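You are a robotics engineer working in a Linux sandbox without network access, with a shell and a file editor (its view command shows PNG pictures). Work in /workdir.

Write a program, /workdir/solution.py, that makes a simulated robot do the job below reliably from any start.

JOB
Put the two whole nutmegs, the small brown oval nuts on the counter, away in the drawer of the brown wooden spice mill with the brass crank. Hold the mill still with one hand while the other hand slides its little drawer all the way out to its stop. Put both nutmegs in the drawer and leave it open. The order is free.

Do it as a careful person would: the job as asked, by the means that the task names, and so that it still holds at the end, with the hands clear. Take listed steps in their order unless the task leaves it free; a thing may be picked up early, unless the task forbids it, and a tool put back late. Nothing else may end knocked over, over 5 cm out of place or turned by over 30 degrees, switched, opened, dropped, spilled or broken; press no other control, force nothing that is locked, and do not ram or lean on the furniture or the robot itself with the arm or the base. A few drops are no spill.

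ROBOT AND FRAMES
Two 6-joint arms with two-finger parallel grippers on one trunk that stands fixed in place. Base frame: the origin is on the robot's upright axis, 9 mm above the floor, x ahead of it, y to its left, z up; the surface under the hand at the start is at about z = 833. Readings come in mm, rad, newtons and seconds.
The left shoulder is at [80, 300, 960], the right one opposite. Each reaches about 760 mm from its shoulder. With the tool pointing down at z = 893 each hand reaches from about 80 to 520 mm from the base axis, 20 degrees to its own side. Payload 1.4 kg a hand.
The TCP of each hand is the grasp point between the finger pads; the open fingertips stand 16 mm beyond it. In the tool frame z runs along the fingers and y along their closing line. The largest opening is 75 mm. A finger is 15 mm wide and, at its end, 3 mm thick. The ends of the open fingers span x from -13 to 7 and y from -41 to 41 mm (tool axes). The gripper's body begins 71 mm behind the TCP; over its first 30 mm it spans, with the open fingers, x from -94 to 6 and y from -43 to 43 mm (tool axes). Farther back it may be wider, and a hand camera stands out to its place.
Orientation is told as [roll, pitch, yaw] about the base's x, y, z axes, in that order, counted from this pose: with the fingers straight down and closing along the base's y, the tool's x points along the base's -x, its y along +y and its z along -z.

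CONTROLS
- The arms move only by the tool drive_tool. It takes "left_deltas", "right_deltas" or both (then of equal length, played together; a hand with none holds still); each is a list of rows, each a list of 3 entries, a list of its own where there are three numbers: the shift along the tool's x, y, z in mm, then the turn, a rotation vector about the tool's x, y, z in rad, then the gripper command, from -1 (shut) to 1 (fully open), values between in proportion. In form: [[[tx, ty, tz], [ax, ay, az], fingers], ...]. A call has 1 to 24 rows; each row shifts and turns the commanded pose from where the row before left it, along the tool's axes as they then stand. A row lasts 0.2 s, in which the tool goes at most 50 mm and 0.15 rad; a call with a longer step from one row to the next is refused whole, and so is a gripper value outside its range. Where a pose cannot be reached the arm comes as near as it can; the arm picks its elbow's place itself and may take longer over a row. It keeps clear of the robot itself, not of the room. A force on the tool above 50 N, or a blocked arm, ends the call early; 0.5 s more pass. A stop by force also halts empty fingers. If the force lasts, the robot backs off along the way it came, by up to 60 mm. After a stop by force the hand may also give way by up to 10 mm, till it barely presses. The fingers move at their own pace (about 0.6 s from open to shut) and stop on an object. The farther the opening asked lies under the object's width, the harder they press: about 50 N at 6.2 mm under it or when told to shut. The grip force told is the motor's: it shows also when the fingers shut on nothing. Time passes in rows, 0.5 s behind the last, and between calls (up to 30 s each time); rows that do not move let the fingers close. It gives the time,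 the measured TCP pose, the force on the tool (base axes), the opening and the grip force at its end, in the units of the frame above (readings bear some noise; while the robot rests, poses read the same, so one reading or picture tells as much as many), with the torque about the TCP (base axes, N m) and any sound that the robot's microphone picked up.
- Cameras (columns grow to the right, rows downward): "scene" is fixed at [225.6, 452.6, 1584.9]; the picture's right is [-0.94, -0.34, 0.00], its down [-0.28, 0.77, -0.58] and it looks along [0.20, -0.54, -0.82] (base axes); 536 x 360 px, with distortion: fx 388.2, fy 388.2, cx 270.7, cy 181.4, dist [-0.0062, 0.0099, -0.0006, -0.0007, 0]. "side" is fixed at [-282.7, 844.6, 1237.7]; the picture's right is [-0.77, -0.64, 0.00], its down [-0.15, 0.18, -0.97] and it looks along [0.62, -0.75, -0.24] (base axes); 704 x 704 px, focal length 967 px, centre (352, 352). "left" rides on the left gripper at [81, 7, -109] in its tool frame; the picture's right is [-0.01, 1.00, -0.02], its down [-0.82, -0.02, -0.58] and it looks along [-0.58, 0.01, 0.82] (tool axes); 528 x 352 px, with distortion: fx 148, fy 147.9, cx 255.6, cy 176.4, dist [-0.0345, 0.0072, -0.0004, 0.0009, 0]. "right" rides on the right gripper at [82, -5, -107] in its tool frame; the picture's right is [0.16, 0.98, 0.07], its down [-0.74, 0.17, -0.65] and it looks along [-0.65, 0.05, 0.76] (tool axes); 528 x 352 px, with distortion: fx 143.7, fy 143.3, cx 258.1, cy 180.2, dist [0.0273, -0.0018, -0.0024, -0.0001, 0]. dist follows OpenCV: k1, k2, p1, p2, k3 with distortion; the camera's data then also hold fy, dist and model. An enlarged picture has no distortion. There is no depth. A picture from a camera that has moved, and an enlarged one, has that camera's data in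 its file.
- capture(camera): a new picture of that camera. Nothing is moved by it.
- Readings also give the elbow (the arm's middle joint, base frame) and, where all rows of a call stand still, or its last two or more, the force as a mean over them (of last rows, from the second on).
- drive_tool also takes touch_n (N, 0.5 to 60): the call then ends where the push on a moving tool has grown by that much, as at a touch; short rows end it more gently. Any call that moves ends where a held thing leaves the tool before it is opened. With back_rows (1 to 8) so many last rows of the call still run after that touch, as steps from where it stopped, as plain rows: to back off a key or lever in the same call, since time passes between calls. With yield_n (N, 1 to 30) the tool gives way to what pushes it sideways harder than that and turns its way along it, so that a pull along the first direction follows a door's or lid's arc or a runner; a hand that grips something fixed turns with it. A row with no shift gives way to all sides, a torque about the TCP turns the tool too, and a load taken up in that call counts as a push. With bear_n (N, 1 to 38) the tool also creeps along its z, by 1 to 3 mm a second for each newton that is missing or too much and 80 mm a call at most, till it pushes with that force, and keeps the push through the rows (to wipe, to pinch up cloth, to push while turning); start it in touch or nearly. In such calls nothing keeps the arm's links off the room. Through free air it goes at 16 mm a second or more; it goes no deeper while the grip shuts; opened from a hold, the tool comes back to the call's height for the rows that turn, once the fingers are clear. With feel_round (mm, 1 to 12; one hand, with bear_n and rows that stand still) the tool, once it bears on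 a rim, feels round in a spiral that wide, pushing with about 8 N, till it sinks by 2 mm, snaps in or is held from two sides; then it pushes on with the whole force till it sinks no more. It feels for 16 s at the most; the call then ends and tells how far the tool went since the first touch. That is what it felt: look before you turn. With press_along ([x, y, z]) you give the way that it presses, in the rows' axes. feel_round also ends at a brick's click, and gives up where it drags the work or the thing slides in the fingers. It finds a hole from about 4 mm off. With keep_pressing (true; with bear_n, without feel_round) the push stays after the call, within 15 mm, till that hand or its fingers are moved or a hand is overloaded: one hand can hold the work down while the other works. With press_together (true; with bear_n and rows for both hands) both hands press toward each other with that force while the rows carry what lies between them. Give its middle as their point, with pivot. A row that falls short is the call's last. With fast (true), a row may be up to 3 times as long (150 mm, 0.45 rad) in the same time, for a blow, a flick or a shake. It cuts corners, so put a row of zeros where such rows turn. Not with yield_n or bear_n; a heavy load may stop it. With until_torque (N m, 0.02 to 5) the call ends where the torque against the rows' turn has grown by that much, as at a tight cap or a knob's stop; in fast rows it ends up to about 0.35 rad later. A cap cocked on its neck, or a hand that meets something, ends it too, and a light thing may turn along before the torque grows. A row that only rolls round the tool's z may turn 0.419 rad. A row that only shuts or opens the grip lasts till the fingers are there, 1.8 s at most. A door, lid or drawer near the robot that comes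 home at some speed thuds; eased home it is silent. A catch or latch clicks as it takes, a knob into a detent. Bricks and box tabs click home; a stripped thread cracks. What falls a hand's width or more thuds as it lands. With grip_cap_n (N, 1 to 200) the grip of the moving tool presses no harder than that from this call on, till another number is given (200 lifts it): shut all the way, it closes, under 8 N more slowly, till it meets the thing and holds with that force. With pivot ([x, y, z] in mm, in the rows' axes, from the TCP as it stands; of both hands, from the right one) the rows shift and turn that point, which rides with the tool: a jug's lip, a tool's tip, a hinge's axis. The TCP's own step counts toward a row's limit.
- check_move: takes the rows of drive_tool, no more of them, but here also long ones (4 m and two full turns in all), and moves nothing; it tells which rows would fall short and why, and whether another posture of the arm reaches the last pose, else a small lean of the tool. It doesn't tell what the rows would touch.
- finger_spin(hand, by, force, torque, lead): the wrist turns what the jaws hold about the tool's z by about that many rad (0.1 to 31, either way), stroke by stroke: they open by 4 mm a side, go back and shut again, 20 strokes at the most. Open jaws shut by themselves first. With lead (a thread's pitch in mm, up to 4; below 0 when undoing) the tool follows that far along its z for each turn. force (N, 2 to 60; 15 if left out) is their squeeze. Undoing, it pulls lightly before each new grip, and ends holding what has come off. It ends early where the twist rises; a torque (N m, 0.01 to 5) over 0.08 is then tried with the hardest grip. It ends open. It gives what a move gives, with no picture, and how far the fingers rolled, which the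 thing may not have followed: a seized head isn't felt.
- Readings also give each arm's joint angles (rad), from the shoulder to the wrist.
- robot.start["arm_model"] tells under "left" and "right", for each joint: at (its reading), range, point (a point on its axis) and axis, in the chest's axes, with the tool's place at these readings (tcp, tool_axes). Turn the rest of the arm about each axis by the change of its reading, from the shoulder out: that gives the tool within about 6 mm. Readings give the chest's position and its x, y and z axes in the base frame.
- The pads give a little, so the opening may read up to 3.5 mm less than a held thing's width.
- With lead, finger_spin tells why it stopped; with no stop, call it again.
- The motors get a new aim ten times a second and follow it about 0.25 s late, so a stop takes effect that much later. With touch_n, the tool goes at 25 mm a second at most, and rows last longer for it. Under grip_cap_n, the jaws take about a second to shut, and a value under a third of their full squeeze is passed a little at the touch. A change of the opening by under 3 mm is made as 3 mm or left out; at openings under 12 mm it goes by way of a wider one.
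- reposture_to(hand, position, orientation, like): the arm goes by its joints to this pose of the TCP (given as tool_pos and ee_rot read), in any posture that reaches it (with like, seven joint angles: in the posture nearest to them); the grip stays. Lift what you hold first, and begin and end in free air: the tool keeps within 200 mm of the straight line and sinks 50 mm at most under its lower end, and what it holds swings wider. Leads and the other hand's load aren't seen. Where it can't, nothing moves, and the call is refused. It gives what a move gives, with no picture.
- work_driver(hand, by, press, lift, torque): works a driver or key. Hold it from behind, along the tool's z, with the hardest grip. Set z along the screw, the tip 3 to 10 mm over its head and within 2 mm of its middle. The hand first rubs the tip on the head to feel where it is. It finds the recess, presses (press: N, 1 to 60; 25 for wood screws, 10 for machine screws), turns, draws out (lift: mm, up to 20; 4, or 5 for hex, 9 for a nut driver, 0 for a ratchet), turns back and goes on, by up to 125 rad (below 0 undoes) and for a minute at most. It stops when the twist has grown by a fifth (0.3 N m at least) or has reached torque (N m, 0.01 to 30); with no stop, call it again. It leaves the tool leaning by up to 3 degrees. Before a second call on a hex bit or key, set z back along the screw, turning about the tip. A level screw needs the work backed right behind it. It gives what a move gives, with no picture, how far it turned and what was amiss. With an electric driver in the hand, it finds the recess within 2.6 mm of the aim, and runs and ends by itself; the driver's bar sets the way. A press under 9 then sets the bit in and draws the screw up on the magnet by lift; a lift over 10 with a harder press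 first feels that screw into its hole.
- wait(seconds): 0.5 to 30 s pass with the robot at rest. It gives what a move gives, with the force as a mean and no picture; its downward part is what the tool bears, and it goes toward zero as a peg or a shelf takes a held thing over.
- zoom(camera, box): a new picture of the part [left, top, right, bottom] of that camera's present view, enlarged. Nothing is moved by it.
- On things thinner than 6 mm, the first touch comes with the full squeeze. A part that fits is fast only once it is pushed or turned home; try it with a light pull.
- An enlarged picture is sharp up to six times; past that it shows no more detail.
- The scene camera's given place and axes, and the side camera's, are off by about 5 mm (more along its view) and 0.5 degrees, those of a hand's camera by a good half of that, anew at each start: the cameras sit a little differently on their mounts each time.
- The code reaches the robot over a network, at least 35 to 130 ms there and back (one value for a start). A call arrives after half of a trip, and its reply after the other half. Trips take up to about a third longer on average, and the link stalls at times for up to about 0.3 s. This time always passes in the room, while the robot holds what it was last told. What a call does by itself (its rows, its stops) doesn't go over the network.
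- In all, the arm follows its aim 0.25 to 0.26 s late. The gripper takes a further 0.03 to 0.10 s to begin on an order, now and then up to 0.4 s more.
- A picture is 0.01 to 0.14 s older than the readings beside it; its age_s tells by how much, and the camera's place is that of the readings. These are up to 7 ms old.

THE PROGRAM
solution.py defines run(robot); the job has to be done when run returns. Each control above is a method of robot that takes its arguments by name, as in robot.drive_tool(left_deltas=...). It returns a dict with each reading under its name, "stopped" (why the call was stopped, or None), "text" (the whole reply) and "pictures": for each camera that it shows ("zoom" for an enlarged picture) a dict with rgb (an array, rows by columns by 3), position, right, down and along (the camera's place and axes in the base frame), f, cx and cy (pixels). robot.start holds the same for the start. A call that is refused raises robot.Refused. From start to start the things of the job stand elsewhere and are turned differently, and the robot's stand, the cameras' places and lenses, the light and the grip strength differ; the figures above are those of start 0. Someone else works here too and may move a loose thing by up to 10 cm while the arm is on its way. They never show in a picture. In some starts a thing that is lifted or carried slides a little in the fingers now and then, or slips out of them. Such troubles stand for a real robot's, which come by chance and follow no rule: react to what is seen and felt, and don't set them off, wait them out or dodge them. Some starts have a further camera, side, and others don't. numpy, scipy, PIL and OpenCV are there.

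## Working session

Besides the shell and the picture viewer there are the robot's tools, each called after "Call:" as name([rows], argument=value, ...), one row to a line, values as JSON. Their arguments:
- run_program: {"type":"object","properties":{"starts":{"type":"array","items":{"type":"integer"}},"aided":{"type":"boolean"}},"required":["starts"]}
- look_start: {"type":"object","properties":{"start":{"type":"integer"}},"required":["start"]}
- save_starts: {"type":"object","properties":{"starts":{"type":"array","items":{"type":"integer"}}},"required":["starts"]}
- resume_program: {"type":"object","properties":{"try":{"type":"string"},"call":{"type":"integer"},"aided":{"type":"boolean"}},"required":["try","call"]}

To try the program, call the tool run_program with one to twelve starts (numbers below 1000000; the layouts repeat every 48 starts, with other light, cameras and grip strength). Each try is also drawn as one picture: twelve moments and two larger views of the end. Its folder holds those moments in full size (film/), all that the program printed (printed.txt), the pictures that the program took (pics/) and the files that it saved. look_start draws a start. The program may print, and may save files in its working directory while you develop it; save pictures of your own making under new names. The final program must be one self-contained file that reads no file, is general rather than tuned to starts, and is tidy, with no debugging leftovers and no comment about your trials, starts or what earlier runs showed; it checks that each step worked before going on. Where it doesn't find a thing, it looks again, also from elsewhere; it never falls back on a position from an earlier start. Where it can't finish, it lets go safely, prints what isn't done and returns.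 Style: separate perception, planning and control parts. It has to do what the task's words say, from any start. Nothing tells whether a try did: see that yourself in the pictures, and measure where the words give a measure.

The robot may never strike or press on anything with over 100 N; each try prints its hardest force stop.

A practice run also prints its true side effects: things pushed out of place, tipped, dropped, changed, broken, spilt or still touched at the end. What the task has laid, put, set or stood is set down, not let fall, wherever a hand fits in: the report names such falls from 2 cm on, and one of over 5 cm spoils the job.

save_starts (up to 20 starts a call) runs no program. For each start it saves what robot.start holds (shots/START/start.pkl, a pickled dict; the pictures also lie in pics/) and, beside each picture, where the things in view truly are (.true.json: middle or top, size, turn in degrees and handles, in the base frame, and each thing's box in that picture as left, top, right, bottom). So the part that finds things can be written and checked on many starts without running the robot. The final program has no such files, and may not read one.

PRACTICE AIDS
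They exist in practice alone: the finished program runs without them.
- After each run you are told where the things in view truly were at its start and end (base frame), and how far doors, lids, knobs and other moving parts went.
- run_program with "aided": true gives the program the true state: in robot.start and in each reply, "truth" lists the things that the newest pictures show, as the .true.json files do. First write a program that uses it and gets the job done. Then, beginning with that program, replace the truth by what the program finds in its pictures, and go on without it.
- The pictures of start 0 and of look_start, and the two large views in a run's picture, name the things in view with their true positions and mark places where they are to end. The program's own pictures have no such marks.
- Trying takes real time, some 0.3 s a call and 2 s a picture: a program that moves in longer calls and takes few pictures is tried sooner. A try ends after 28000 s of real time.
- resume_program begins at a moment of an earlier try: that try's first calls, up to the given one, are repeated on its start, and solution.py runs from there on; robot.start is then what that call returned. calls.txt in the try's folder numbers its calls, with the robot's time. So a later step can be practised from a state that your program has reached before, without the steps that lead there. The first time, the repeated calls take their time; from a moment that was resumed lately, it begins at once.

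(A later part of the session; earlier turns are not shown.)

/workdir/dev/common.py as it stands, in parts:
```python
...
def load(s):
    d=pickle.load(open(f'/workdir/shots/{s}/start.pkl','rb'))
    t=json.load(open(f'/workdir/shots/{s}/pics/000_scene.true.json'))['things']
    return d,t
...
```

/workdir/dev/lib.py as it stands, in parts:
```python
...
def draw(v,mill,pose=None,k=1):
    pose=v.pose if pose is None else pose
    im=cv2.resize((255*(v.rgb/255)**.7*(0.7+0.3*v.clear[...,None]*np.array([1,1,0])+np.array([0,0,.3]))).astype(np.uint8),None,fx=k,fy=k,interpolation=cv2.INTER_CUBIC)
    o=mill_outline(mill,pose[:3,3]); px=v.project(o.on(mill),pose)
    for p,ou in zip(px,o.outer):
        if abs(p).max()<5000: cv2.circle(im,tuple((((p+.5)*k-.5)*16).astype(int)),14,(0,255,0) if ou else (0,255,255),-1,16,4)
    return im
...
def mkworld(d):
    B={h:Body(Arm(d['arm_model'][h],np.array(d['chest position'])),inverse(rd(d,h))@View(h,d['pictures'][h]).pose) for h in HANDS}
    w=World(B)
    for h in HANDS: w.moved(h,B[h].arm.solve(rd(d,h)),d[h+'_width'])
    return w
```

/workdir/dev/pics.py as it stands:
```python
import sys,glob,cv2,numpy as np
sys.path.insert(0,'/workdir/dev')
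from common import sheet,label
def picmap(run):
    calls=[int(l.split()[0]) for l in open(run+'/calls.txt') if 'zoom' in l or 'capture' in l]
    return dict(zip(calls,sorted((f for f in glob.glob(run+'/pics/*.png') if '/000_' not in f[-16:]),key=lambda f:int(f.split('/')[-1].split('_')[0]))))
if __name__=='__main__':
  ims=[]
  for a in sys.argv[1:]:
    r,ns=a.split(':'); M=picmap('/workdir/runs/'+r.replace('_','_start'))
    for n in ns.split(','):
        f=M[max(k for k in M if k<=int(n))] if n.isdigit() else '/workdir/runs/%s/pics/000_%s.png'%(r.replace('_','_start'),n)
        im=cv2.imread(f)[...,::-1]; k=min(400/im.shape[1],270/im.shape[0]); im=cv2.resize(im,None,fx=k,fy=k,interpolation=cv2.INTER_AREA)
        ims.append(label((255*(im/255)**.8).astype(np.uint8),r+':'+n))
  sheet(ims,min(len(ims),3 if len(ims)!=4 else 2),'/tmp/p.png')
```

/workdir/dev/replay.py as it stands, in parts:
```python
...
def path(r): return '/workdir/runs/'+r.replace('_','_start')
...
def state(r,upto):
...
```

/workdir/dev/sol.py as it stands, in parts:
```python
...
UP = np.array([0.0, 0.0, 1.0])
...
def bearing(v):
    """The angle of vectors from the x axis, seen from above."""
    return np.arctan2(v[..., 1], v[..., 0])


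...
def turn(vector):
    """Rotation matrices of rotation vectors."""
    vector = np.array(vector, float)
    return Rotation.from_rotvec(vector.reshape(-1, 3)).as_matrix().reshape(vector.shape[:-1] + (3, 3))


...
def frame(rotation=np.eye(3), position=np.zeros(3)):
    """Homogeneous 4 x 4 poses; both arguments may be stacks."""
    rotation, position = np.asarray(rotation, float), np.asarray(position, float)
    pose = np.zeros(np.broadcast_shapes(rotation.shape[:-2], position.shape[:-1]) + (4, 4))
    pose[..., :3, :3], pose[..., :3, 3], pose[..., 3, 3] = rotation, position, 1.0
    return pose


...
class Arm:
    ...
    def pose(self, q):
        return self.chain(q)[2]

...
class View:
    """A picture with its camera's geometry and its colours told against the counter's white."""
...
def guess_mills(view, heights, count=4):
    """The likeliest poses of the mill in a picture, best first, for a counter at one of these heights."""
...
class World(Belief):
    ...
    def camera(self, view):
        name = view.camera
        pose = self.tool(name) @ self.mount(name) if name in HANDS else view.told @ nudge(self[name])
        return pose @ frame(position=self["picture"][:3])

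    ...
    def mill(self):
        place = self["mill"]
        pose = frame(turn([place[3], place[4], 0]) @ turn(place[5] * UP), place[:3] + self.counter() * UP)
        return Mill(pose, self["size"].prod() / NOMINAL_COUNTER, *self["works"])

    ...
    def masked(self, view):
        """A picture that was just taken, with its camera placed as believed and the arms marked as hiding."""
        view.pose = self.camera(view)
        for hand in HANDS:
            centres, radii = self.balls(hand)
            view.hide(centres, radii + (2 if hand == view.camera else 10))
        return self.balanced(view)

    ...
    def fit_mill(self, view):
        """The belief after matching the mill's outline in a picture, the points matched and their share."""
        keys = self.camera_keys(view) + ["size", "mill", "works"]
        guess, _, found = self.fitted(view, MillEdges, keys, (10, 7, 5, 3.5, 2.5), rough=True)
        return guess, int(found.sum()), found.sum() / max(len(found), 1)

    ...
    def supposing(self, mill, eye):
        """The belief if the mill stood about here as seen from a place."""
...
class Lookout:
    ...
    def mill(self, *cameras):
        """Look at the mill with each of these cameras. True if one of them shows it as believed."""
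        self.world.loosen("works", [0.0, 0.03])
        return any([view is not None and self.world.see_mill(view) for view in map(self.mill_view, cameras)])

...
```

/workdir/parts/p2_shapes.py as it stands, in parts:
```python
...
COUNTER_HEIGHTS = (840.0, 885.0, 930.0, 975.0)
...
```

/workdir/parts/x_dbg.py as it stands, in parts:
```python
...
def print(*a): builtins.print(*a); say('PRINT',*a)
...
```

View /tmp/p.png

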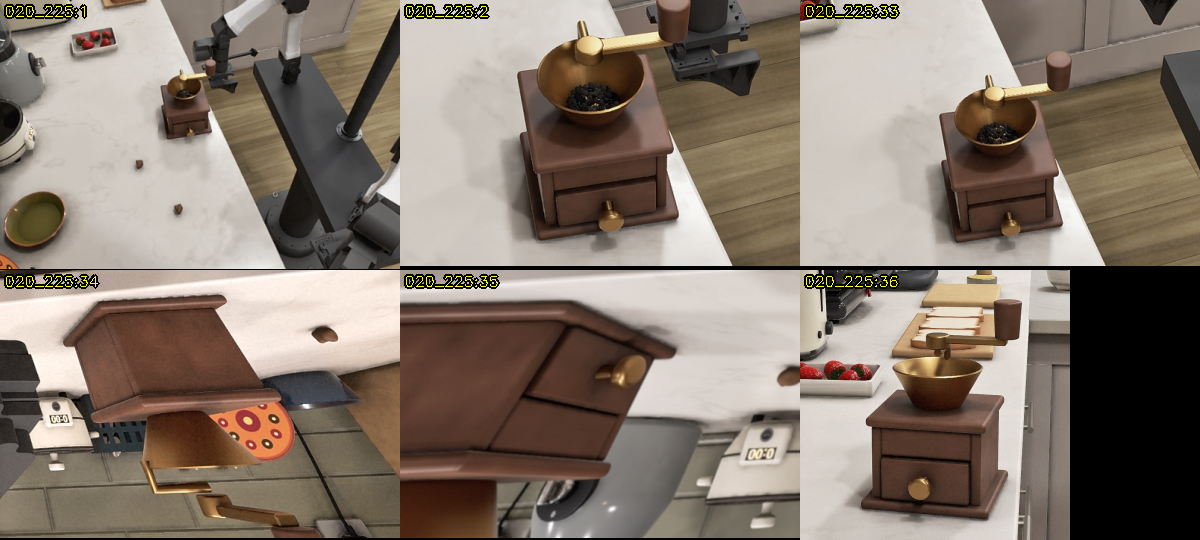

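```bash
cd /workdir && cat parts/p3_view.py parts/p4_world.py
```

```text
# ----------------------------------------------------------------------------------------------
# Perception
# ----------------------------------------------------------------------------------------------

def sample(image, pixels):
    """Image values at fractional pixel places."""
    places = np.asarray(pixels, np.float32).reshape(-1, 2)
    rows = np.zeros((-(-max(len(places), 1) // 512) * 512, 2), np.float32)
    rows[:len(places)] = np.clip(places, -9, 9999)
    values = cv2.remap(image, rows.reshape(-1, 512, 2), None, cv2.INTER_LINEAR, borderMode=cv2.BORDER_REPLICATE)
    return values.reshape((-1,) + image.shape[2:])[:len(places)].reshape(pixels.shape[:-1] + image.shape[2:])


class View:
    """A picture with its camera's geometry and its colours told against the counter's white."""

    def __init__(self, camera, picture):
        self.camera = camera
        axes = np.array([picture["right"], picture["down"], picture["along"]]).T
        self.told = self.pose = frame(Rotation.from_matrix(axes).as_matrix(), picture["position"])
        self.focal = np.array([picture["f"], picture.get("fy", picture["f"])])
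        self.middle = np.array([picture["cx"], picture["cy"]]) - 0.5
        self.dist = np.array(picture.get("dist", np.zeros(5)), float)
        self.rgb = cv2.GaussianBlur(np.asarray(picture["rgb"], np.float32), (0, 0), 0.7)
        self.size = np.array(self.rgb.shape[1::-1])
        self.clear = np.ones(self.rgb.shape[:2], np.float32)
        self.balance(self.rgb[::3, ::3].reshape(-1, 3))

    def balance(self, dots):
        """Take the lighter ones of these colours for white."""
        dim, bright = np.percentile(dots.min(1), [68, 93])
        white = np.median(dots[(dots.min(1) >= dim) & (dots.min(1) <= bright)], 0)
        self.tone = ((self.rgb + 3) / (white + 3)).astype(np.float32)
        red, green, blue = np.moveaxis(np.log(self.tone), -1, 0)
        self.brown = ramp(red - blue, 0.2, 0.42) * ramp(red - green, 0.04, 0.16) * ramp(red - green, 0.95, 0.7)
        self.wood = self.brown * ramp(red - green, 0.14, 0.27) * ramp(green, -0.5, -0.85)
        self.black = ramp(red, -0.8, -1.3) * ramp(red - blue, 0.35, 0.15)

    def pixels(self, local):
        """Pixels of points given in the camera's axes."""
        flat = local[..., :2] / np.maximum(local[..., 2:], 1e-3)
        x, y = np.moveaxis(np.clip(flat, -2.5, 2.5), -1, 0)
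        k1, k2, p1, p2, k3 = self.dist
        r2 = np.minimum(x * x + y * y, 1.2 * np.sum((self.size / 2 / self.focal) ** 2))
        bent = flat * (1 + r2 * (k1 + r2 * (k2 + r2 * k3)))[..., None]
        bent += np.stack([2 * p1 * x * y + p2 * (r2 + 2 * x * x), p1 * (r2 + 2 * y * y) + 2 * p2 * x * y], -1)
        return self.middle + self.focal * bent

    def project(self, points, pose=None):
        pose = self.pose if pose is None else pose
        return self.pixels((np.asarray(points, float) - pose[:3, 3]) @ pose[:3, :3])

    def rays(self, pixels):
        """Unit directions, in the camera's axes, in which these pixels look."""
        local = np.concatenate([(pixels - self.middle) / self.focal, np.ones(pixels.shape[:-1] + (1,))], -1)
        for _ in range(12):
            local[..., :2] += 0.8 * (pixels - self.pixels(local)) / self.focal
        return unit(local)

    def meet(self, pixels, height):
        """Where the rays of these pixels meet a level plane."""
        rays = self.rays(pixels) @ self.pose[:3, :3].T
        return self.pose[:3, 3] + rays * (height - self.pose[2, 3]) / np.minimum(rays[..., 2:], -1e-3)

    def shows(self, pixels, border=1):
        """Which pixels lie in the picture and are not hidden."""
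        inside = np.all((pixels >= border) & (pixels <= self.size - 1 - border), -1)
        return inside & (sample(self.clear, pixels) > 0.9)

    def hide(self, centres, radii):
        """Mark what these balls cover as hidden."""
        circle = heading(np.arange(14) * np.pi / 7)
        for centre, radius in zip(apply(inverse(self.pose), centres), radii):
            if norm(centre) > 1.05 * radius and centre[2] > 0:
                axes = tool_frame(centre, centre, [0.6, 0.8, 0])
                rim = apply(axes, circle * radius / np.sqrt(1 - (radius / norm(centre)) ** 2))
                rim[:, 2] = np.maximum(rim[:, 2], 0.1 * norm(rim))
                cv2.fillPoly(self.clear, [np.round(self.pixels(rim)).astype(np.int32)], 0.0)

    def silhouette(self, mill, spare):
        """The pixels that the mill covers, with some mm to spare."""
        mask = np.zeros(self.clear.shape, np.uint8)
        for name, part in MILL.items():
            spread = (part.edge + spare) * np.vstack([np.eye(3), -np.eye(3)])
            corners = (apply(mill.seat(name), part.corners())[:, None] + spread).reshape(-1, 3)
            local = apply(inverse(self.pose), mill.world(corners))
            local = local[local[:, 2] > 0.1 * norm(local)]
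            if len(local) > 2:
                cv2.fillPoly(mask, [cv2.convexHull(np.round(self.pixels(local)).astype(np.int32))], 1)
        return mask > 0


@dataclass
class Outline:
    """Visible outline points of the mill's parts, in the axes of the mill that they were made for."""
    mill: Mill
    points: np.ndarray
    normals: np.ndarray
    names: np.ndarray
    outer: np.ndarray

    def keep(self, which):
        return Outline(self.mill, self.points[which], self.normals[which], self.names[which], self.outer[which])

    def on(self, mill, aside=0.0):
        """The points in the base frame, on a mill that has changed a little."""
        slid = np.outer(np.isin(self.names, DRAWER), [mill.slide - self.mill.slide, 0, 0])
        swung = np.isin(self.names, CRANK)[:, None] * (mill.crank - self.mill.crank) * np.cross(UP, self.points)
        return mill.world(self.points + slid + swung + aside)


def mill_outline(mill, eye, spacing=4.0):
    """The mill's outline against the room, and that of brass against wood, as seen from a place."""
    eye = mill.local(eye)
    points, normals, names, fans = [], [], [], {}
    for name, part in MILL.items():
        corners = apply(mill.seat(name), part.corners())
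        centre = corners.mean(0)
        rays = (corners - eye) @ tool_frame(eye, centre - eye, [0.31, 0.17, -0.93])[:3, :3]
        flat = rays[:, :2] / np.maximum(rays[:, 2:], 1.0)
        ring = corners[cv2.convexHull(flat.astype(np.float32), returnPoints=False)[:, 0]]
        sides = np.roll(ring, -1, 0) - ring
        outward = unit(np.cross(sides, ring - eye))
        outward *= np.sign(np.sum(outward * (ring - centre), -1))[:, None]
        ends = np.cumsum(norm(sides))
        along = np.arange(spacing / 2, ends[-1], spacing)
        k = np.searchsorted(ends, along)
        points.append(ring[k] + sides[k] - unit(sides[k]) * (ends[k] - along)[:, None] + part.edge * outward[k])
        normals.append(outward[k])
        names += [name] * len(k)
        fans[name] = outward, centre, norm(corners - centre).max() + part.edge
    points, normals, names = np.concatenate(points), np.concatenate(normals), np.array(names)
    rays = points + 1.5 * normals - eye
    seen, outer, on_wood = np.ones(len(points), bool), np.ones(len(points), bool), np.zeros(len(points), bool)
    for name, (outward, centre, radius) in fans.items():
        part, to_part = MILL[name], inverse(mill.seat(name))
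        k = np.flatnonzero(((rays @ outward.T).max(1) < part.edge + 0.5) & (names != name))
        way = unit(rays[k])
        ranges = (way @ (centre - eye))[:, None] + np.linspace(-radius, radius, 25)
        depth = part.distance(apply(to_part, eye + ranges[..., None] * way[:, None]))
        nearest = ranges[np.arange(len(k)), np.maximum(depth, 0).argmin(1)]
        seen[k] &= (nearest > norm(rays[k])) & (part.distance(apply(to_part, points[k])) > 1.0)
        outer[k] = False
        on_wood[k] |= name in WOOD
    return Outline(mill, points, normals, names, outer).keep(seen & (outer | (on_wood != np.isin(names, WOOD))))


def find_edges(view, pixels, across, span, shade):
    """Across each outline pixel, the likeliest edge with the shade on its inner side, and its merit."""
    steps = np.arange(-np.ceil(span.max(initial=2)) - 4, np.ceil(span.max(initial=2)) + 5)
    line = pixels[:, None] + steps[:, None] * across[:, None]
    band = line + np.array([-1.2, 0, 1.2])[:, None, None, None] * (across[:, ::-1] * [1, -1])[:, None]
    slope = norm(np.gradient(sample(view.tone, band).mean(0), axis=1))
    shaded = ndimage.uniform_filter1d(sample(shade, band).mean(0), 3, axis=1)
    merit = np.tanh(slope / 0.09) * np.roll(shaded, 2, 1) * (1 - 0.7 * np.roll(shaded, -3, 1))
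    merit *= (slope >= np.roll(slope, 1, 1)) & (slope >= np.roll(slope, -1, 1)) & (np.abs(steps) <= span[:, None])
    merit *= view.shows(line)
    rows = np.arange(len(pixels))
    best = np.clip((merit * np.exp(-(steps / span[:, None]) ** 2)).argmax(1), 1, len(steps) - 2)
    before, peak, after = (slope[rows, best + k] for k in (-1, 0, 1))
    offset = steps[best] + np.clip((after - before) / np.maximum(4 * peak - 2 * before - 2 * after, 1e-6), -0.5, 0.5)
    return pixels + offset[:, None] * across, merit[rows, best]


class MillEdges:
    """The edges in a picture that belong to the mill's outline where it is believed to be."""

    def __init__(self, view, world, reach):
        self.view = view
        mill, pose = world.mill(), world.camera(view)
        outline = mill_outline(mill, pose[:3, 3])
        self.outline = outline = outline.keep(view.shows(view.project(outline.on(mill), pose), 3))
        tangents = unit(np.cross(outline.normals, outline.points - mill.local(pose[:3, 3])))
        pixels, out, on = (view.project(outline.on(mill, aside), pose) for aside in (0.0, outline.normals, tangents))
        across = unit((on - pixels)[:, ::-1] * [1, -1])
        gain = np.sum((out - pixels) * across, -1)
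        self.across, self.noise = across * np.sign(gain)[:, None], np.hypot(gain, 0.7)
        self.edges, self.merit = find_edges(view, pixels, self.across, np.clip(reach * np.abs(gain), 2, 45), view.brown)

    def misses(self, world):
        pixels = self.view.project(self.outline.on(world.mill()), world.camera(self.view))
        return np.sum((pixels - self.edges) * self.across, -1) / self.noise + world["picture"][3]


class FingerEdges:
    """The edges in a hand camera's picture that belong to its own fingers."""

    def __init__(self, view, world, reach):
        self.view = view
        width = world.width[view.camera]
        lines = [(np.array(line) + [0, width / 2, 0]) * [1, side, 1] for line in FINGER_LINES for side in (1, -1)]
        shares = np.linspace(0.1, 0.9, 5)[:, None, None]
        parts = [((line[:-1] + shares * np.diff(line, axis=0)).reshape(-1, 3), np.tile(np.diff(line, axis=0), (5, 1)),
                  np.tile([0, outward, 0], (5 * len(line) - 5, 1))) for line, outward in zip(lines, (-1, 1, 1, -1))]
        self.points, tangents, normals = (np.concatenate(part) for part in zip(*parts))
        pixels, out, on = (self.project(world, aside) for aside in (0.0, normals, unit(tangents)))
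        across = unit((on - pixels)[:, ::-1] * [1, -1])
        gain = np.sum((out - pixels) * across, -1)
        self.across, self.noise = across * np.sign(gain)[:, None], 0.6 * np.hypot(gain, 0.7)
        self.edges, self.merit = find_edges(view, pixels, self.across, np.clip(reach * np.abs(gain), 2, 45), view.black)

    def project(self, world, aside=0.0):
        return self.view.project(self.points + aside, world.mount(self.view.camera))

    def misses(self, world):
        return np.sum((self.project(world) - self.edges) * self.across, -1) / self.noise + world["picture"][3]


def contrast(view, inner, outer, shade):
    """How much more of the shade lies at the inner pixels of outlines than at their outer ones."""
    usable = view.shows(inner) & view.shows(outer)
    total = np.sum(usable * (sample(shade, inner) - sample(shade, outer)), -1)
    return total / (usable.sum(-1) + 0.3 * usable.shape[-1] + 1)


def wooden_spots(view, count):
    """Places within reach, at the counter's middling height, where a picture shows a block of dark wood on a light ground."""
    x, y, z = grid(np.arange(-100.0, 900, 14), np.arange(-1100.0, 1101, 14), [np.mean(COUNTER_HEIGHTS)])
    feet = np.stack([x, y, z], -1)
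    feet = feet[view.shows(view.project(feet + 50 * UP)) & (np.hypot(x - 60, np.abs(y) - 300) < 900)]
    beside = unit(np.cross(feet - view.pose[:3, 3], UP))[:, None]
    inner, outer = (view.project(feet[:, None] + side[:, None] * beside + height[:, None] * UP)
                    for side, height in (grid([-44, -15, 15, 44], [0, 27, 54]), grid([-110, 110], [0, 40, 80, 120])))
    score = (np.mean(sample(view.wood, inner) * view.shows(inner), -1) - np.mean(sample(view.wood, outer), -1)
             + 0.4 * np.mean(ramp(sample(view.tone, outer)[..., 2], 0.4, 0.8), -1))
    spots = []
    for _ in range(count if len(feet) else 0):
        spots.append(feet[score.argmax()] + 50 * UP)
        score[norm(np.cross(feet + 50 * UP - spots[-1], unit(spots[-1] - view.pose[:3, 3]))) < 90] = -9
    return spots


def guess_mills(view, heights, count=4):
    """The likeliest poses of the mill in a picture, best first, for a counter at one of these heights."""
    eye = view.pose[:3, 3]
    found = []
    for spot in wooden_spots(view, count):
        steps = np.arange(-45.0, 46, 5) * view.focal[0] / norm(spot - eye)
        shifts = np.stack(grid(steps, steps), -1)
        tries = []
        for yaw in np.radians(np.arange(0, 360, 15)):
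            outline = mill_outline(Mill(frame(turn(yaw * UP), spot - 50 * UP), 1.0), eye, 10.0)
            outline = outline.keep(outline.outer)
            for height in heights:
                foot = eye + (spot - eye) * (height + 50 - eye[2]) / (spot[2] - eye[2]) - 50 * UP
                mill = Mill(frame(turn(yaw * UP), foot), height / NOMINAL_COUNTER)
                sides = [view.project(outline.on(mill, step * outline.normals)) + shifts[:, None] for step in (-4, 6)]
                fit = contrast(view, *sides, view.brown) * np.sqrt(len(outline.points))
                foot = view.meet(view.project(foot) + shifts[fit.argmax()], height)
                tries.append((fit.max(), replace(mill, pose=frame(mill.pose[:3, :3], foot))))
        found.append(max(tries, key=lambda entry: entry[0]))
    return [mill for _, mill in sorted(found, key=lambda entry: -entry[0])]


class Belief:
    """A joint Gaussian estimate of named groups of numbers."""

    def __init__(self):
        self.mean, self.cov, self.slots = np.zeros(0), np.zeros((0, 0)), {}

    def __getitem__(self, key):
        return self.mean[self.slots[key]]

    def __setitem__(self, key, value):
        self.mean[self.slots[key]] = value

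    def doubt(self, key):
        return np.sqrt(np.abs(np.diag(self.cov)[self.slots[key]]))

    def reset(self, key, value, doubt):
        if key not in self.slots:
            self.slots = {**self.slots, key: len(self.mean) + np.arange(len(doubt))}
            self.mean, self.cov = np.pad(self.mean, (0, len(doubt))), np.pad(self.cov, (0, len(doubt)))
        self[key] = value
        self.loosen(key, doubt, 0.0)

    def loosen(self, key, doubt, keep=1.0):
        """Add new doubt, keeping a share of the old."""
        shares = np.ones(len(self.mean))
        shares[self.slots[key]] = keep
        self.cov = self.cov * np.outer(shares, shares)
        self.cov[self.slots[key], self.slots[key]] += np.square(doubt)

    def varied(self, step=0.0):
        twin = copy.copy(self)
        twin.mean = self.mean + step
        return twin

    def adopt(self, twin):
        self.mean, self.cov, self.slots = twin.mean, twin.cov, twin.slots

    def slopes(self, measure, keys):
        """A measure's values and their derivatives by all numbers; only those under the keys can matter."""
        values = measure(self)
        slopes = np.zeros(values.shape + self.mean.shape)
        for k in np.concatenate([self.slots[key] for key in keys]):
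            if self.cov[k, k] > 0:
                slopes[..., k] = (measure(self.varied(1e-5 * np.eye(len(self.mean))[k])) - values) / 1e-5
        return values, slopes

    def informed(self, guess, measure, keys, weight, tolerance):
        """The belief once it is known that a measure, linearised at a guess, is about zero; large misses count less."""
        misses, slopes = guess.slopes(measure, keys)
        result = guess.varied()
        for _ in range(5):
            left = misses + slopes @ (result.mean - guess.mean)
            weighted = slopes.T * weight / (1 + (left / tolerance) ** 2) ** 2
            cov = np.linalg.solve(np.eye(len(self.mean)) + self.cov @ weighted @ slopes, self.cov)
            result.mean = self.mean - cov @ weighted @ (misses + slopes @ (self.mean - guess.mean))
        result.cov = (cov + cov.T) / 2
        return result


PLAY = np.array([1.5, 1.5, 1.5, 0.006, 0.006, 0.006])
LOADED_PLAY = 3 * PLAY
PICTURE = np.array([0.4, 0.4, 0.8, 0.3])


class World(Belief):
    """What is known of the counter, the mill and the nutmeg aimed at, and of the errors of joints and cameras."""

    def __init__(self, bodies):
        super().__init__()
        self.bodies = bodies
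        self.angles, self.width, self.carrier = {}, {}, None
        for hand in HANDS:
            self.reset((hand, "joints"), 0.0, np.radians([1.0, 1.2, 1.2, 2.6, 2.6, 2.6]))
            self.reset((hand, "play"), 0.0, PLAY)
            self.reset(hand, 0.0, [2.5, 2.5, 3.5, 0.005, 0.005, 0.005])
        for camera in ("scene", "side"):
            self.reset(camera, 0.0, [5.0, 5.0, 9.0, 0.009, 0.009, 0.009])
        self.reset("picture", 0.0, PICTURE)
        self.reset("size", [0.0, 1.0], [35.0, 0.02])
        self.reset("mill", 0.0, np.zeros(6))
        self.reset("works", 0.0, [1.0, 0.06])
        self.reset("nutmeg", 0.0, np.zeros(3))

    def joints(self, hand):
        return self.angles[hand] + self[hand, "joints"]

    def tool(self, hand):
        return self.bodies[hand].arm.pose(self.joints(hand)) @ nudge(self[hand, "play"])

    def mount(self, hand):
        return self.bodies[hand].camera @ nudge(self[hand])

    def camera(self, view):
        name = view.camera
        pose = self.tool(name) @ self.mount(name) if name in HANDS else view.told @ nudge(self[name])
        return pose @ frame(position=self["picture"][:3])

    def balls(self, hand):
        return self.bodies[hand].balls(self.bodies[hand].arm.solve(self.tool(hand)), self.width[hand])

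    def counter(self):
        return self["size"][0]

    def mill(self):
        place = self["mill"]
        pose = frame(turn([place[3], place[4], 0]) @ turn(place[5] * UP), place[:3] + self.counter() * UP)
        return Mill(pose, self["size"].prod() / NOMINAL_COUNTER, *self["works"])

    def nutmeg(self):
        return self["nutmeg"] + self.counter() * UP

    def put_mill(self, pose):
        lean = np.cross(UP, pose[:3, 2])
        self["mill"] = [*(pose[:3, 3] - self.counter() * UP), *lean[:2], bearing(turn(-lean) @ pose[:3, 0])]

    def moved(self, hand, angles, width):
        """Follow an arm to new readings; a carried mill goes along."""
        way = norm(angles - self.angles.get(hand, angles))
        grip = inverse(self.tool(hand)) @ self.mill().pose if hand == self.carrier else None
        self.angles, self.width = {**self.angles, hand: angles}, {**self.width, hand: width}
        keep = np.exp(-way / (0.7 if grip is None else 3.0))
        self[hand, "play"] *= keep
        self.loosen((hand, "play"), (PLAY if grip is None else LOADED_PLAY) * np.sqrt(1 - keep ** 2), keep)
        if grip is not None:
            self.put_mill(self.tool(hand) @ grip)
            self.loosen("mill", np.sqrt(way) * np.array([6, 6, 6, 0.035, 0.035, 0.035]))

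    def lifted(self, hand):
        self.carrier = hand
        self.loosen((hand, "play"), LOADED_PLAY)

    def landed(self, doubt):
        """The carried mill stands on the counter again, so many mm from where it is believed to."""
        self.reset((self.carrier, "play"), 0.0, PLAY)
        self.reset("mill", self["mill"] * [1, 1, 0, 0, 0, 1], [doubt, doubt, 0, 0, 0, doubt / 100])
        self.carrier = None

    def jolted(self, doubt):
        """The mill may have been pushed by some mm."""
        free = float(self.carrier is not None)
        self.loosen("mill", doubt * np.array([1, 1, 0.8 * free, 0.007 * free, 0.007 * free, 0.009]))

    def masked(self, view):
        """A picture that was just taken, with its camera placed as believed and the arms marked as hiding."""
        view.pose = self.camera(view)
        for hand in HANDS:
            centres, radii = self.balls(hand)
            view.hide(centres, radii + (2 if hand == view.camera else 10))
        return self.balanced(view)

    def balanced(self, view):
        """The picture with its colours told against the counter round the mill, if enough of that shows."""
        if self.counter() and not self.carrier:
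            radius, angle = grid(np.arange(110, 330, 20), np.arange(0, 2 * np.pi, 0.1))
            around = view.project(self.mill().pose[:3, 3] + radius[:, None] * heading(angle))
            if view.shows(around).sum() > 100:
                view.balance(sample(view.rgb, around[view.shows(around)]))
        return view

    @staticmethod
    def camera_keys(view):
        name = view.camera
        return [name, "picture"] + ([(name, "joints"), (name, "play")] if name in HANDS else [])

    def aim_doubt(self, view):
        """By about how many rad a camera may look elsewhere than believed."""
        slopes = self.slopes(lambda world: world.camera(view)[:3, 2], self.camera_keys(view))[1]
        return np.sqrt(np.trace(slopes @ self.cov @ slopes.T))

    def rough_guess(self, view, keys):
        """The variation, along the three most doubtful ways, that lays the mill's outline best over the picture."""
        outline = mill_outline(self.mill(), self.camera(view)[:3, 3], 6.0)
        places = view.project(outline.on(self.mill()), self.camera(view))
        outline = outline.keep(outline.outer & np.all(np.abs(places / view.size - 0.5) < 0.55, -1))
        if len(outline.points) < 8:
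            return self
        sides = np.array([-3.0, 4.5])[:, None, None] * outline.normals
        pixels, slopes = self.slopes(lambda w: view.project(outline.on(w.mill(), sides), w.camera(view)), keys)
        flat = slopes[0].reshape(-1, len(self.mean))
        spread, ways = np.linalg.eigh(flat @ self.cov @ flat.T)
        amounts = np.stack(grid(*(np.linspace(-3, 3, count) for count in (7, 15, 21))), -1)
        steps = amounts @ (self.cov @ flat.T @ ways[:, -3:] / np.sqrt(spread[-3:])).T
        inner, outer = np.moveaxis(pixels[..., None] + slopes @ steps.T, -1, 1)
        return self.varied(steps[np.argmax(contrast(view, inner, outer, view.brown) - 0.004 * norm(amounts) ** 2)])

    def fitted(self, view, kind, keys, reaches, rough=False):
        """The belief after matching edges of a kind in a picture, the edges, and which of them agree with it."""
        prior = self.varied()
        prior.reset("picture", 0.0, PICTURE)
        guess = prior.rough_guess(view, keys) if rough else prior
        for reach in reaches:
            edges = kind(view, guess, reach)
            guess = prior.informed(guess, edges.misses, keys, edges.merit * 0.4 * min(4 / reach, 1), 0.4 * reach)
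        return guess, edges, (np.abs(edges.misses(guess)) < 1.3) & (edges.merit > 0.08)

    def fit_mill(self, view):
        """The belief after matching the mill's outline in a picture, the points matched and their share."""
        keys = self.camera_keys(view) + ["size", "mill", "works"]
        guess, _, found = self.fitted(view, MillEdges, keys, (10, 7, 5, 3.5, 2.5), rough=True)
        return guess, int(found.sum()), found.sum() / max(len(found), 1)

    def see_mill(self, view):
        """Take in a picture of the mill, which may have been pushed a little, and tell how well it fits; 0 if not."""
        guess, count, share = self.fit_mill(view)
        if share < 0.72:
            pushed = self.varied()
            pushed.jolted(13.0)
            second = pushed.fit_mill(view)
            if second[1] > 1.2 * count + 8 and second[2] > 0.6:
                guess, count, share = second
        good = count >= 25 and share > 0.45
        if good:
            self.adopt(guess)
        view.pose = self.camera(view)
        return good * count * share

    def agreement(self, view, slide):
        """How well a picture agrees with the drawer being so far out; outlines that run together count as one."""
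        twin = self.varied()
        twin["works"] = [slide, self.mill().crank]
        edges, eye = MillEdges(view, twin, 3.0), self.mill().local(self.camera(view)[:3, 3])
        seen = unit(edges.outline.points - eye) * norm(eye - KNOB)
        crowd = ramp(cdist(seen, seen), 4, 0).sum(1)
        return np.sum(((np.abs(edges.misses(twin)) < 1.8) * ramp(edges.merit, 0.05, 0.4) - 0.5) / crowd)

    def see_drawer(self, views):
        """Read afresh, from all these pictures together, how far the drawer is out."""
        self.loosen("works", [3.0, 0.03])
        views = [view for view in views if self.see_mill(view)]
        slides = np.linspace(0, TRAVEL, 23)
        new = np.abs(slides - np.clip(self.mill().slide, 0, TRAVEL)) > 3
        best = np.argmax([sum(self.agreement(view, slide) for view in views) for slide in slides] - 4 * new)
        if new[best]:
            self.reset("works", [slides[best], self.mill().crank], [2.0, 0.06])
            for view in views:
                self.see_mill(view)

    def see_nutmeg(self, view, pixel):
        """Take in where a picture shows the nutmeg aimed at."""
        def misses(world):
            return (view.project(world.nutmeg(), world.camera(view)) - pixel) / noise

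        noise = 0.7 * np.hypot(view.focal[0] / norm(self.nutmeg() - view.pose[:3, 3]), 0.7)
        self.reset("picture", 0.0, PICTURE)
        guess = self
        for _ in range(3):
            guess = self.informed(guess, misses, self.camera_keys(view) + ["size", "nutmeg"], np.ones(2), 1e3)
        self.adopt(guess)
        view.pose = self.camera(view)

    def feel_counter(self, hand):
        """Take in that a hand rests on the counter."""
        centres, radii = self.bodies[hand].hand(self.width[hand])

        def misses(world):
            return np.min(apply(world.tool(hand), centres)[:, 2] - radii, keepdims=True) - world.counter()

        self.adopt(self.informed(self, misses, [(hand, "joints"), (hand, "play"), "size"], np.ones(1), 1e3))

    def supposing(self, mill, eye):
        """The belief if the mill stood about here as seen from a place."""
        twin = self.varied()
        if not self.counter():
            twin["size"] = [mill.pose[2, 3], 1.0]
        twin.reset("mill", [*mill.pose[:2, 3], 0, 0, 0, bearing(mill.pose[:3, 0])], [12, 12, 0, 0, 0, 0.15])
        sight = mill.pose[:3, 3] - eye
        link = np.eye(len(self.mean))
        link[self.slots["mill"][:2], self.slots["size"][0]] = sight[:2] / sight[2]
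        twin.cov = link @ twin.cov @ link.T
        return twin

    def see_fingers(self, view):
        """Learn from the fingers in a hand camera's picture how that camera sits."""
        guess, edges, found = self.fitted(view, FingerEdges, [view.camera, "picture"], (10, 7, 4, 2.5))
        good = np.mean(found & (edges.merit > 0.3)) > 0.7
        if good:
            self.adopt(guess)
        return good
```

```bash
cd /workdir && cat dev/replay.py && cat dev/lib.py | head -60 && ls dev && sed -n 1,75p parts/p2_shapes.py
```

```text
import os; os.environ['OPENBLAS_NUM_THREADS']='1'
from common import *
from pics import picmap
import types,sys
class Stop(BaseException): pass
class Replay:
    replayed=True
    class Refused(Exception): pass
    def __init__(s,run,upto=None):
        s.log=pickle.load(open(run+'/log.pkl','rb')); s.start=s.log[0][2]; s.k=0; s.pics=picmap(run); s.upto=upto or len(s.log)-1
    def __getattr__(s,name):
        def call(**kw):
            if s.k>=s.upto: raise Stop('end')
            if name=='reposture_to' and s.log[s.k+1][0]!=name: raise s.Refused('x')
            s.k+=1; n,k,R=s.log[s.k]
            if n!=name or k.get('camera')!=kw.get('camera'): raise Stop('diverged at %d'%s.k)
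            if s.k in s.pics: R={**R,'pictures':{c:{**p,'rgb':cv2.imread(s.pics[s.k])[...,::-1].copy()} for c,p in R['pictures'].items()}}
            return R
        return call
def path(r): return '/workdir/runs/'+r.replace('_','_start')
def replay(r,upto=None,own=True,patch=None):
    "re-run a try offline (own: with the program it was made with) up to a call; gives the module and the job"
    os.chdir('/tmp'); S=types.ModuleType('sol'); sys.modules['sol']=S
    exec(compile(open((path(r) if own else '/workdir')+'/solution.py').read(),'solution.py','exec'),S.__dict__)
    jobs=[]; init=S.Job.__init__
    def i2(s,robot): jobs.append(s); init(s,robot)
    S.Job.__init__=i2
    if patch: patch(S)
    try: S.run(Replay(path(r),upto))
    except Stop as e:
        if str(e)!='end': print(e)
    return S,jobs[0]
def state(r,upto):
    "the job of a try at a call, with the present code's classes"
    f='/tmp/st_%s_%d.pkl'%(r,upto)
    if not os.path.exists(f):
        keep=sys.modules.get('sol'); S,job=replay(r,upto); job.rig.robot=None; pickle.dump(job,open(f,'wb')); del sys.modules['sol']
        if keep: sys.modules['sol']=keep
    import lib
    return pickle.load(open(f,'rb'))
from common import *
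import sys, time
np.set_printoptions(precision=2,suppress=True,linewidth=170)
_src=''.join(open(f).read() for f in sorted(glob.glob('/workdir/parts/p*.py')))
if open('/workdir/dev/sol.py').read()!=_src: open('/workdir/dev/sol.py','w').write(_src)
from sol import *
import sol
def tmill(s):
    T=truth(load(s)[1]); return Mill(frame(turn(UP*T['ang']),[*T['c'],T['z']]),(T['size'][0]/120+T['size'][2]/142.2)/2)
def draw(v,mill,pose=None,k=1):
    pose=v.pose if pose is None else pose
    im=cv2.resize((255*(v.rgb/255)**.7*(0.7+0.3*v.clear[...,None]*np.array([1,1,0])+np.array([0,0,.3]))).astype(np.uint8),None,fx=k,fy=k,interpolation=cv2.INTER_CUBIC)
    o=mill_outline(mill,pose[:3,3]); px=v.project(o.on(mill),pose)
    for p,ou in zip(px,o.outer):
        if abs(p).max()<5000: cv2.circle(im,tuple((((p+.5)*k-.5)*16).astype(int)),14,(0,255,0) if ou else (0,255,255),-1,16,4)
    return im
def rd(d,h): return frame(Rotation.from_euler("xyz", d[h + "_ee_rot"]).as_matrix()*[-1,1,-1], d[h + "_tool_pos"])
def mkworld(d):
    B={h:Body(Arm(d['arm_model'][h],np.array(d['chest position'])),inverse(rd(d,h))@View(h,d['pictures'][h]).pose) for h in HANDS}
    w=World(B)
    for h in HANDS: w.moved(h,B[h].arm.solve(rd(d,h)),d[h+'_width'])
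    return w
a.py
c_drawer.py
calib.py
calib_finger.py
common.py
ed.py
ev.py
feas.py
lib.py
out.txt
pics.py
replay.py
show.sh
sol.py
t_air.py
t_cal1.py
t_cal2.py
t_cal3.py
t_cover.py
t_dr.py
t_dr2.py
t_far.py
t_far2.py
t_far3.py
t_fric.py
t_fric2.py
t_grip.py
t_guess.py
t_kin.py
t_lead.py
t_map.py
t_marks.py
t_near.py
t_nut.py
t_open.py
t_pk.py
t_plan.py
t_pull.py
t_pullf.py
t_q.py
t_room.py
t_slide.py
t_slip.py
t_spots.py
t_touch.py
t_two.py
t_where.py
v.sh

# ----------------------------------------------------------------------------------------------
# Shapes of the mill and of the robot
# ----------------------------------------------------------------------------------------------

@dataclass
class Block:
    """A box with rounded edges."""
    low: tuple
    high: tuple
    edge: float = 1.0

    def corners(self):
        ends = np.array([np.add(self.low, self.edge), np.subtract(self.high, self.edge)])
        return np.array([[x, y, z] for x in ends[:, 0] for y in ends[:, 1] for z in ends[:, 2]])

    def distance(self, points):
        beyond = np.maximum(np.subtract(self.low, points), np.subtract(points, self.high)) + self.edge
        return norm(np.maximum(beyond, 0)) + np.minimum(beyond.max(-1), 0) - self.edge


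@dataclass
class Cone:
    """A cut cone with rounded edges that runs from its foot along one of the axes."""
    foot: tuple
    axis: int
    length: float
    radii: tuple
    edge: float = 1.0

    def corners(self):
        ring = np.roll(heading(np.arange(32) * np.pi / 16), self.axis + 1, -1)
        ends = (self.edge, self.length - self.edge)
        return np.concatenate([self.foot + np.eye(3)[self.axis] * end + (radius - self.edge) * ring
                               for end, radius in zip(ends, self.radii)])

    def distance(self, points):
        local = np.roll(np.subtract(points, self.foot), -self.axis - 1, -1)
        slope = (self.radii[1] - self.radii[0]) / self.length
        radius = self.radii[0] + slope * np.clip(local[..., 2], 0, self.length)
        beyond = np.stack([(norm(local[..., :2]) - radius) / np.hypot(1, slope),
                           np.maximum(-local[..., 2], local[..., 2] - self.length)], -1)
        return norm(np.maximum(beyond, 0)) + np.minimum(beyond.max(-1), 0)


# The mill at its nominal size, in its own axes: x out along the drawer, z up from its foot.
MILL = {
    "plinth": Block((-60, -60, 0), (60, 60, 9), 3.1),
    "case": Block((-50.7, -50.7, 6), (50.7, 50.7, 82)),
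    "lid": Block((-55.4, -55.4, 79), (55.4, 55.4, 88), 3.5),
    "hopper": Cone((0, 0, 88), 2, 37.8, (22.3, 42.3), 0.7),
    "post": Block((-45.4, -2.7, 120), (-40.4, 2.7, 141.3)),
    "bar": Block((-45.4, -2.7, 136.7), (0, 2.7, 141.3)),
    "hub": Cone((0, 0, 144), 2, 12.3, (11, 11), 1.5),
    "crank": Block((-6, 0, 149.4), (6, 65, 155.6), 1.5),
    "handle": Cone((0, 65, 155.6), 2, 34.4, (10.9, 12.8), 2.0),
    "front": Block((49, -41, 10), (55.4, 41, 50.2), 1.5),
    "tray": Block((-32, -37, 11), (50, 37, 46)),
    "stem": Cone((54, 0, 30.3), 0, 15, (4.7, 4.7), 0.5),
    "knob": Cone((68, 0, 30.3), 0, 9.7, (10, 10), 3.0),
}
HOLLOWS = {"hopper": Cone((0, 0, 100), 2, 76, (27, 67)), "tray": Block((-30, -34, 15), (46, 34, 120))}
TRAVEL = 64.3
HOPPER_SLOPE = np.radians(28)
KNOB = np.array([73.0, 0.0, 30.3])
DRAWER_FLOOR = 16.0
NUTMEG = 9.3
NOMINAL_COUNTER = 843.0
COUNTER_HEIGHTS = (840.0, 885.0, 930.0, 975.0)
DRAWER = ("front", "stem", "knob", "tray")
CRANK = ("crank", "handle")
WOOD = ("plinth", "case", "lid", "handle", "front", "tray")


@dataclass(frozen=True)
```

```bash
cd /workdir && cat > dev/t_face.py <<'EOF'
from replay import *
from lib import *
r=sys.argv[1]
job=state(r,0) if False else None
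log=pickle.load(open(path(r)+'/log.pkl','rb')); pics=picmap(path(r))
d=log[0][2]; w=mkworld(d)
def pic(k):
    p=list(log[k][2]['pictures'].values())[0]; return {**p,'rgb':cv2.imread(pics[k])[...,::-1].copy()}
v=w.masked(View('scene',pic(1))); z=w.masked(View('scene',pic(2)))
m=guess_mills(v,COUNTER_HEIGHTS)[0]; print(m.pose[:3,3],np.degrees(bearing(m.pose[:3,0])))
ims=[]
for k in range(4):
    one=replace(m,pose=m.pose@frame(turn(k*np.pi/2*UP)))
    g,c,s=w.supposing(one,v.pose[:3,3]).fit_mill(z); M=g.mill()
    print(k,c,round(s,2),M.pose[:3,3],np.degrees(bearing(M.pose[:3,0])),M.scale,M.slide,M.crank)
    ims.append(draw(z,M,g.camera(z)))
cv2.imwrite('/tmp/p.png',np.vstack([np.hstack(ims[:2]),np.hstack(ims[2:])])[...,::-1])
EOF
python dev/t_face.py 020_225; grep -h "lock_on" runs/01[4-9]*/out.txt runs/020*/out.txt | awk '{print $4,$5,$6,$7,$8,$9}' | head -100
```

```text
[ 512.75 -122.99  930.  ] 89.99999999999999
0 136 0.55 [ 514.23 -106.99  948.81] 89.33608423772111 1.1286626046673796 -0.02646835152989469 -0.010339672545061868
1 180 0.73 [515.96 -90.14 969.02] 179.27137746214783 1.1561163755378898 -0.26647667296012956 -0.012524577889056403
2 109 0.4 [ 515.41 -107.94  948.68] -90.81240238546174 1.128487001589615 0.0 -0.0007273910065908927
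3 129 0.57 [ 514.34 -111.72  948.26] -0.5652264452170755 1.1278770786388046 -0.4594366277828591 -0.00019487225741391615
scene True 222/0.89 161/0.68 150/0.74 150/0.64
scene True 266/0.97 199/0.72 170/0.79 189/0.68
scene True 240/0.94 174/0.69 165/0.75 162/0.74
scene True 236/0.91 102/0.37 176/0.74 167/0.64
scene True 256/0.94 186/0.69 171/0.77 177/0.68
scene True 244/0.95 182/0.72 187/0.77 181/0.77
scene True 61/0.50 58/0.46 60/0.57 60/0.55
scene True 257/0.94 186/0.69 192/0.84 182/0.73
scene True 208/0.92 153/0.73 130/0.73 149/0.67
scene True 236/0.94 182/0.73 185/0.75 173/0.79
scene True 235/0.96 105/0.40 174/0.70 176/0.76
scene True 193/0.89 130/0.60 139/0.74 135/0.66
scene True 229/0.97 167/0.70 171/0.68 164/0.67
scene True 257/0.98 191/0.68 192/0.78 177/0.68
scene True 265/0.94 195/0.69 187/0.75 183/0.70
scene True 264/0.93 192/0.71 187/0.78 180/0.67
scene True 208/0.92 153/0.73 130/0.73 149/0.67
scene True 263/0.97 190/0.70 186/0.78 126/0.49
scene True 199/0.83 183/0.74 221/0.97 191/0.75
scene True 216/0.95 168/0.69 164/0.73 174/0.71
scene True 218/0.96 168/0.69 174/0.68 176/0.76
scene True 263/0.96 199/0.72 183/0.76 177/0.73
scene True 281/0.96 227/0.69 229/0.69 218/0.68
scene True 211/0.85 167/0.69 161/0.66 152/0.71
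scene True 250/0.96 208/0.70 119/0.47 190/0.66
scene True 217/0.98 144/0.84 104/0.48 133/0.73
scene True 232/0.91 173/0.65 182/0.65 189/0.76
scene True 267/0.93 196/0.74 180/0.80 183/0.69
scene True 226/0.98 160/0.66 164/0.79 172/0.69
scene True 258/0.96 180/0.70 180/0.76 178/0.75
scene True 256/0.98 185/0.70 127/0.50 164/0.70
scene True 175/0.92 117/0.68 120/0.79 44/0.24
scene True 267/0.95 198/0.72 193/0.80 180/0.68
scene True 218/0.89 165/0.78 156/0.77 166/0.66
scene True 233/0.94 185/0.71 168/0.70 194/0.71
scene True 228/0.95 169/0.68 178/0.69 180/0.70
scene True 254/0.95 200/0.68 190/0.68 206/0.77
scene True 247/0.93 190/0.76 180/0.69 175/0.77
scene True 225/0.97 194/0.72 175/0.77 190/0.79
scene True 261/0.94 177/0.80 188/0.69 199/0.75
scene True 224/0.96 173/0.67 180/0.74 175/0.71
scene True 189/0.94 113/0.61 102/0.72 105/0.56
scene True 211/0.96 185/0.71 161/0.74 161/0.78
scene True 244/0.95 180/0.71 171/0.59 192/0.70
scene True 239/0.97 156/0.70 178/0.77 179/0.82
scene True 242/0.98 179/0.75 174/0.76 175/0.75
scene True 216/0.93 176/0.71 168/0.76 185/0.72
scene False 23/0.18 4/0.03 4/0.04 11/0.07
side False 47/0.51 51/0.34 32/0.40 47/0.61
left False 16/0.23 12/0.29 7/0.07 19/0.23
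right False 54/0.19 19/0.08 29/0.12 34/0.12
scene False 77/0.28 52/0.18 72/0.24 80/0.31
side False 31/0.12 29/0.11 33/0.12 38/0.14
left False 28/0.12 49/0.22 21/0.09 36/0.16
right False 37/0.10 42/0.14 31/0.09 44/0.13
scene False 81/0.29 53/0.18 79/0.27 80/0.31
side False 25/0.10 43/0.16 37/0.14 27/0.09
left False 32/0.15 24/0.14 24/0.14 32/0.17
right False 7/0.16 2/0.04 28/0.28 1/0.02
scene False 81/0.29 55/0.19 71/0.24 81/0.31
side False 28/0.11 35/0.13 35/0.13 28/0.10
left False 5/0.21 14/0.33 12/0.43 14/0.30
right False 9/0.18 5/0.06 25/0.22 1/0.02
scene False 84/0.30 54/0.19 77/0.26 78/0.30
side False 30/0.12 37/0.13 34/0.13 31/0.11
left False 8/0.32 13/0.43 22/0.63 14/0.30
right False 7/0.16 2/0.04 21/0.18 2/0.03
scene False 84/0.30 55/0.19 76/0.26 81/0.31
side False 22/0.08 35/0.13 41/0.15 35/0.13
left False 40/0.19 21/0.12 23/0.13 33/0.18
right False 47/0.14 42/0.13 36/0.10 38/0.12
scene False 80/0.29 54/0.19 74/0.25 79/0.30
side False 26/0.10 23/0.08 38/0.14 33/0.11
left False 25/0.12 21/0.12 15/0.09 28/0.15
right False 7/0.15 3/0.05 29/0.29 1/0.01
scene False 83/0.30 52/0.18 73/0.24 75/0.29
side False 29/0.11 35/0.13 31/0.12 24/0.08
left False 8/0.32 13/0.42 20/0.61 14/0.29
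right False 31/0.09 41/0.13 35/0.10 43/0.13
scene False 80/0.29 58/0.21 76/0.25 79/0.30
side False 29/0.11 33/0.12 34/0.13 36/0.13
left False 7/0.35 2/0.06 21/0.62 13/0.28
right False 9/0.17 9/0.12 26/0.22 1/0.01
scene False 83/0.30 73/0.26 76/0.26 77/0.29
side False 28/0.11 35/0.13 36/0.13 27/0.09
left False 37/0.17 20/0.12 16/0.09 28/0.15
right False 33/0.09 42/0.14 36/0.10 43/0.13
scene False 84/0.30 63/0.23 77/0.26 74/0.28
side False 32/0.28 32/0.22 36/0.23 32/0.24
left False 32/0.15 13/0.08 15/0.09 33/0.18
right False 9/0.20 2/0.05 9/0.09 2/0.03
scene False 80/0.29 68/0.25 75/0.25 77/0.29
side False 27/0.10 35/0.13 40/0.15 26/0.09
left False 8/0.31 4/0.11 20/0.61 14/0.30
right False 36/0.10 43/0.14 34/0.09 45/0.14
scene False 80/0.28 63/0.23 78/0.26 80/0.31
side False 28/0.11 32/0.12 32/0.12 31/0.11
left False 6/0.23 10/0.37 19/0.59 13/0.28
right False 8/0.19 4/0.09 11/0.13 1/0.01
scene False 82/0.29 65/0.23 74/0.25 81/0.31
```

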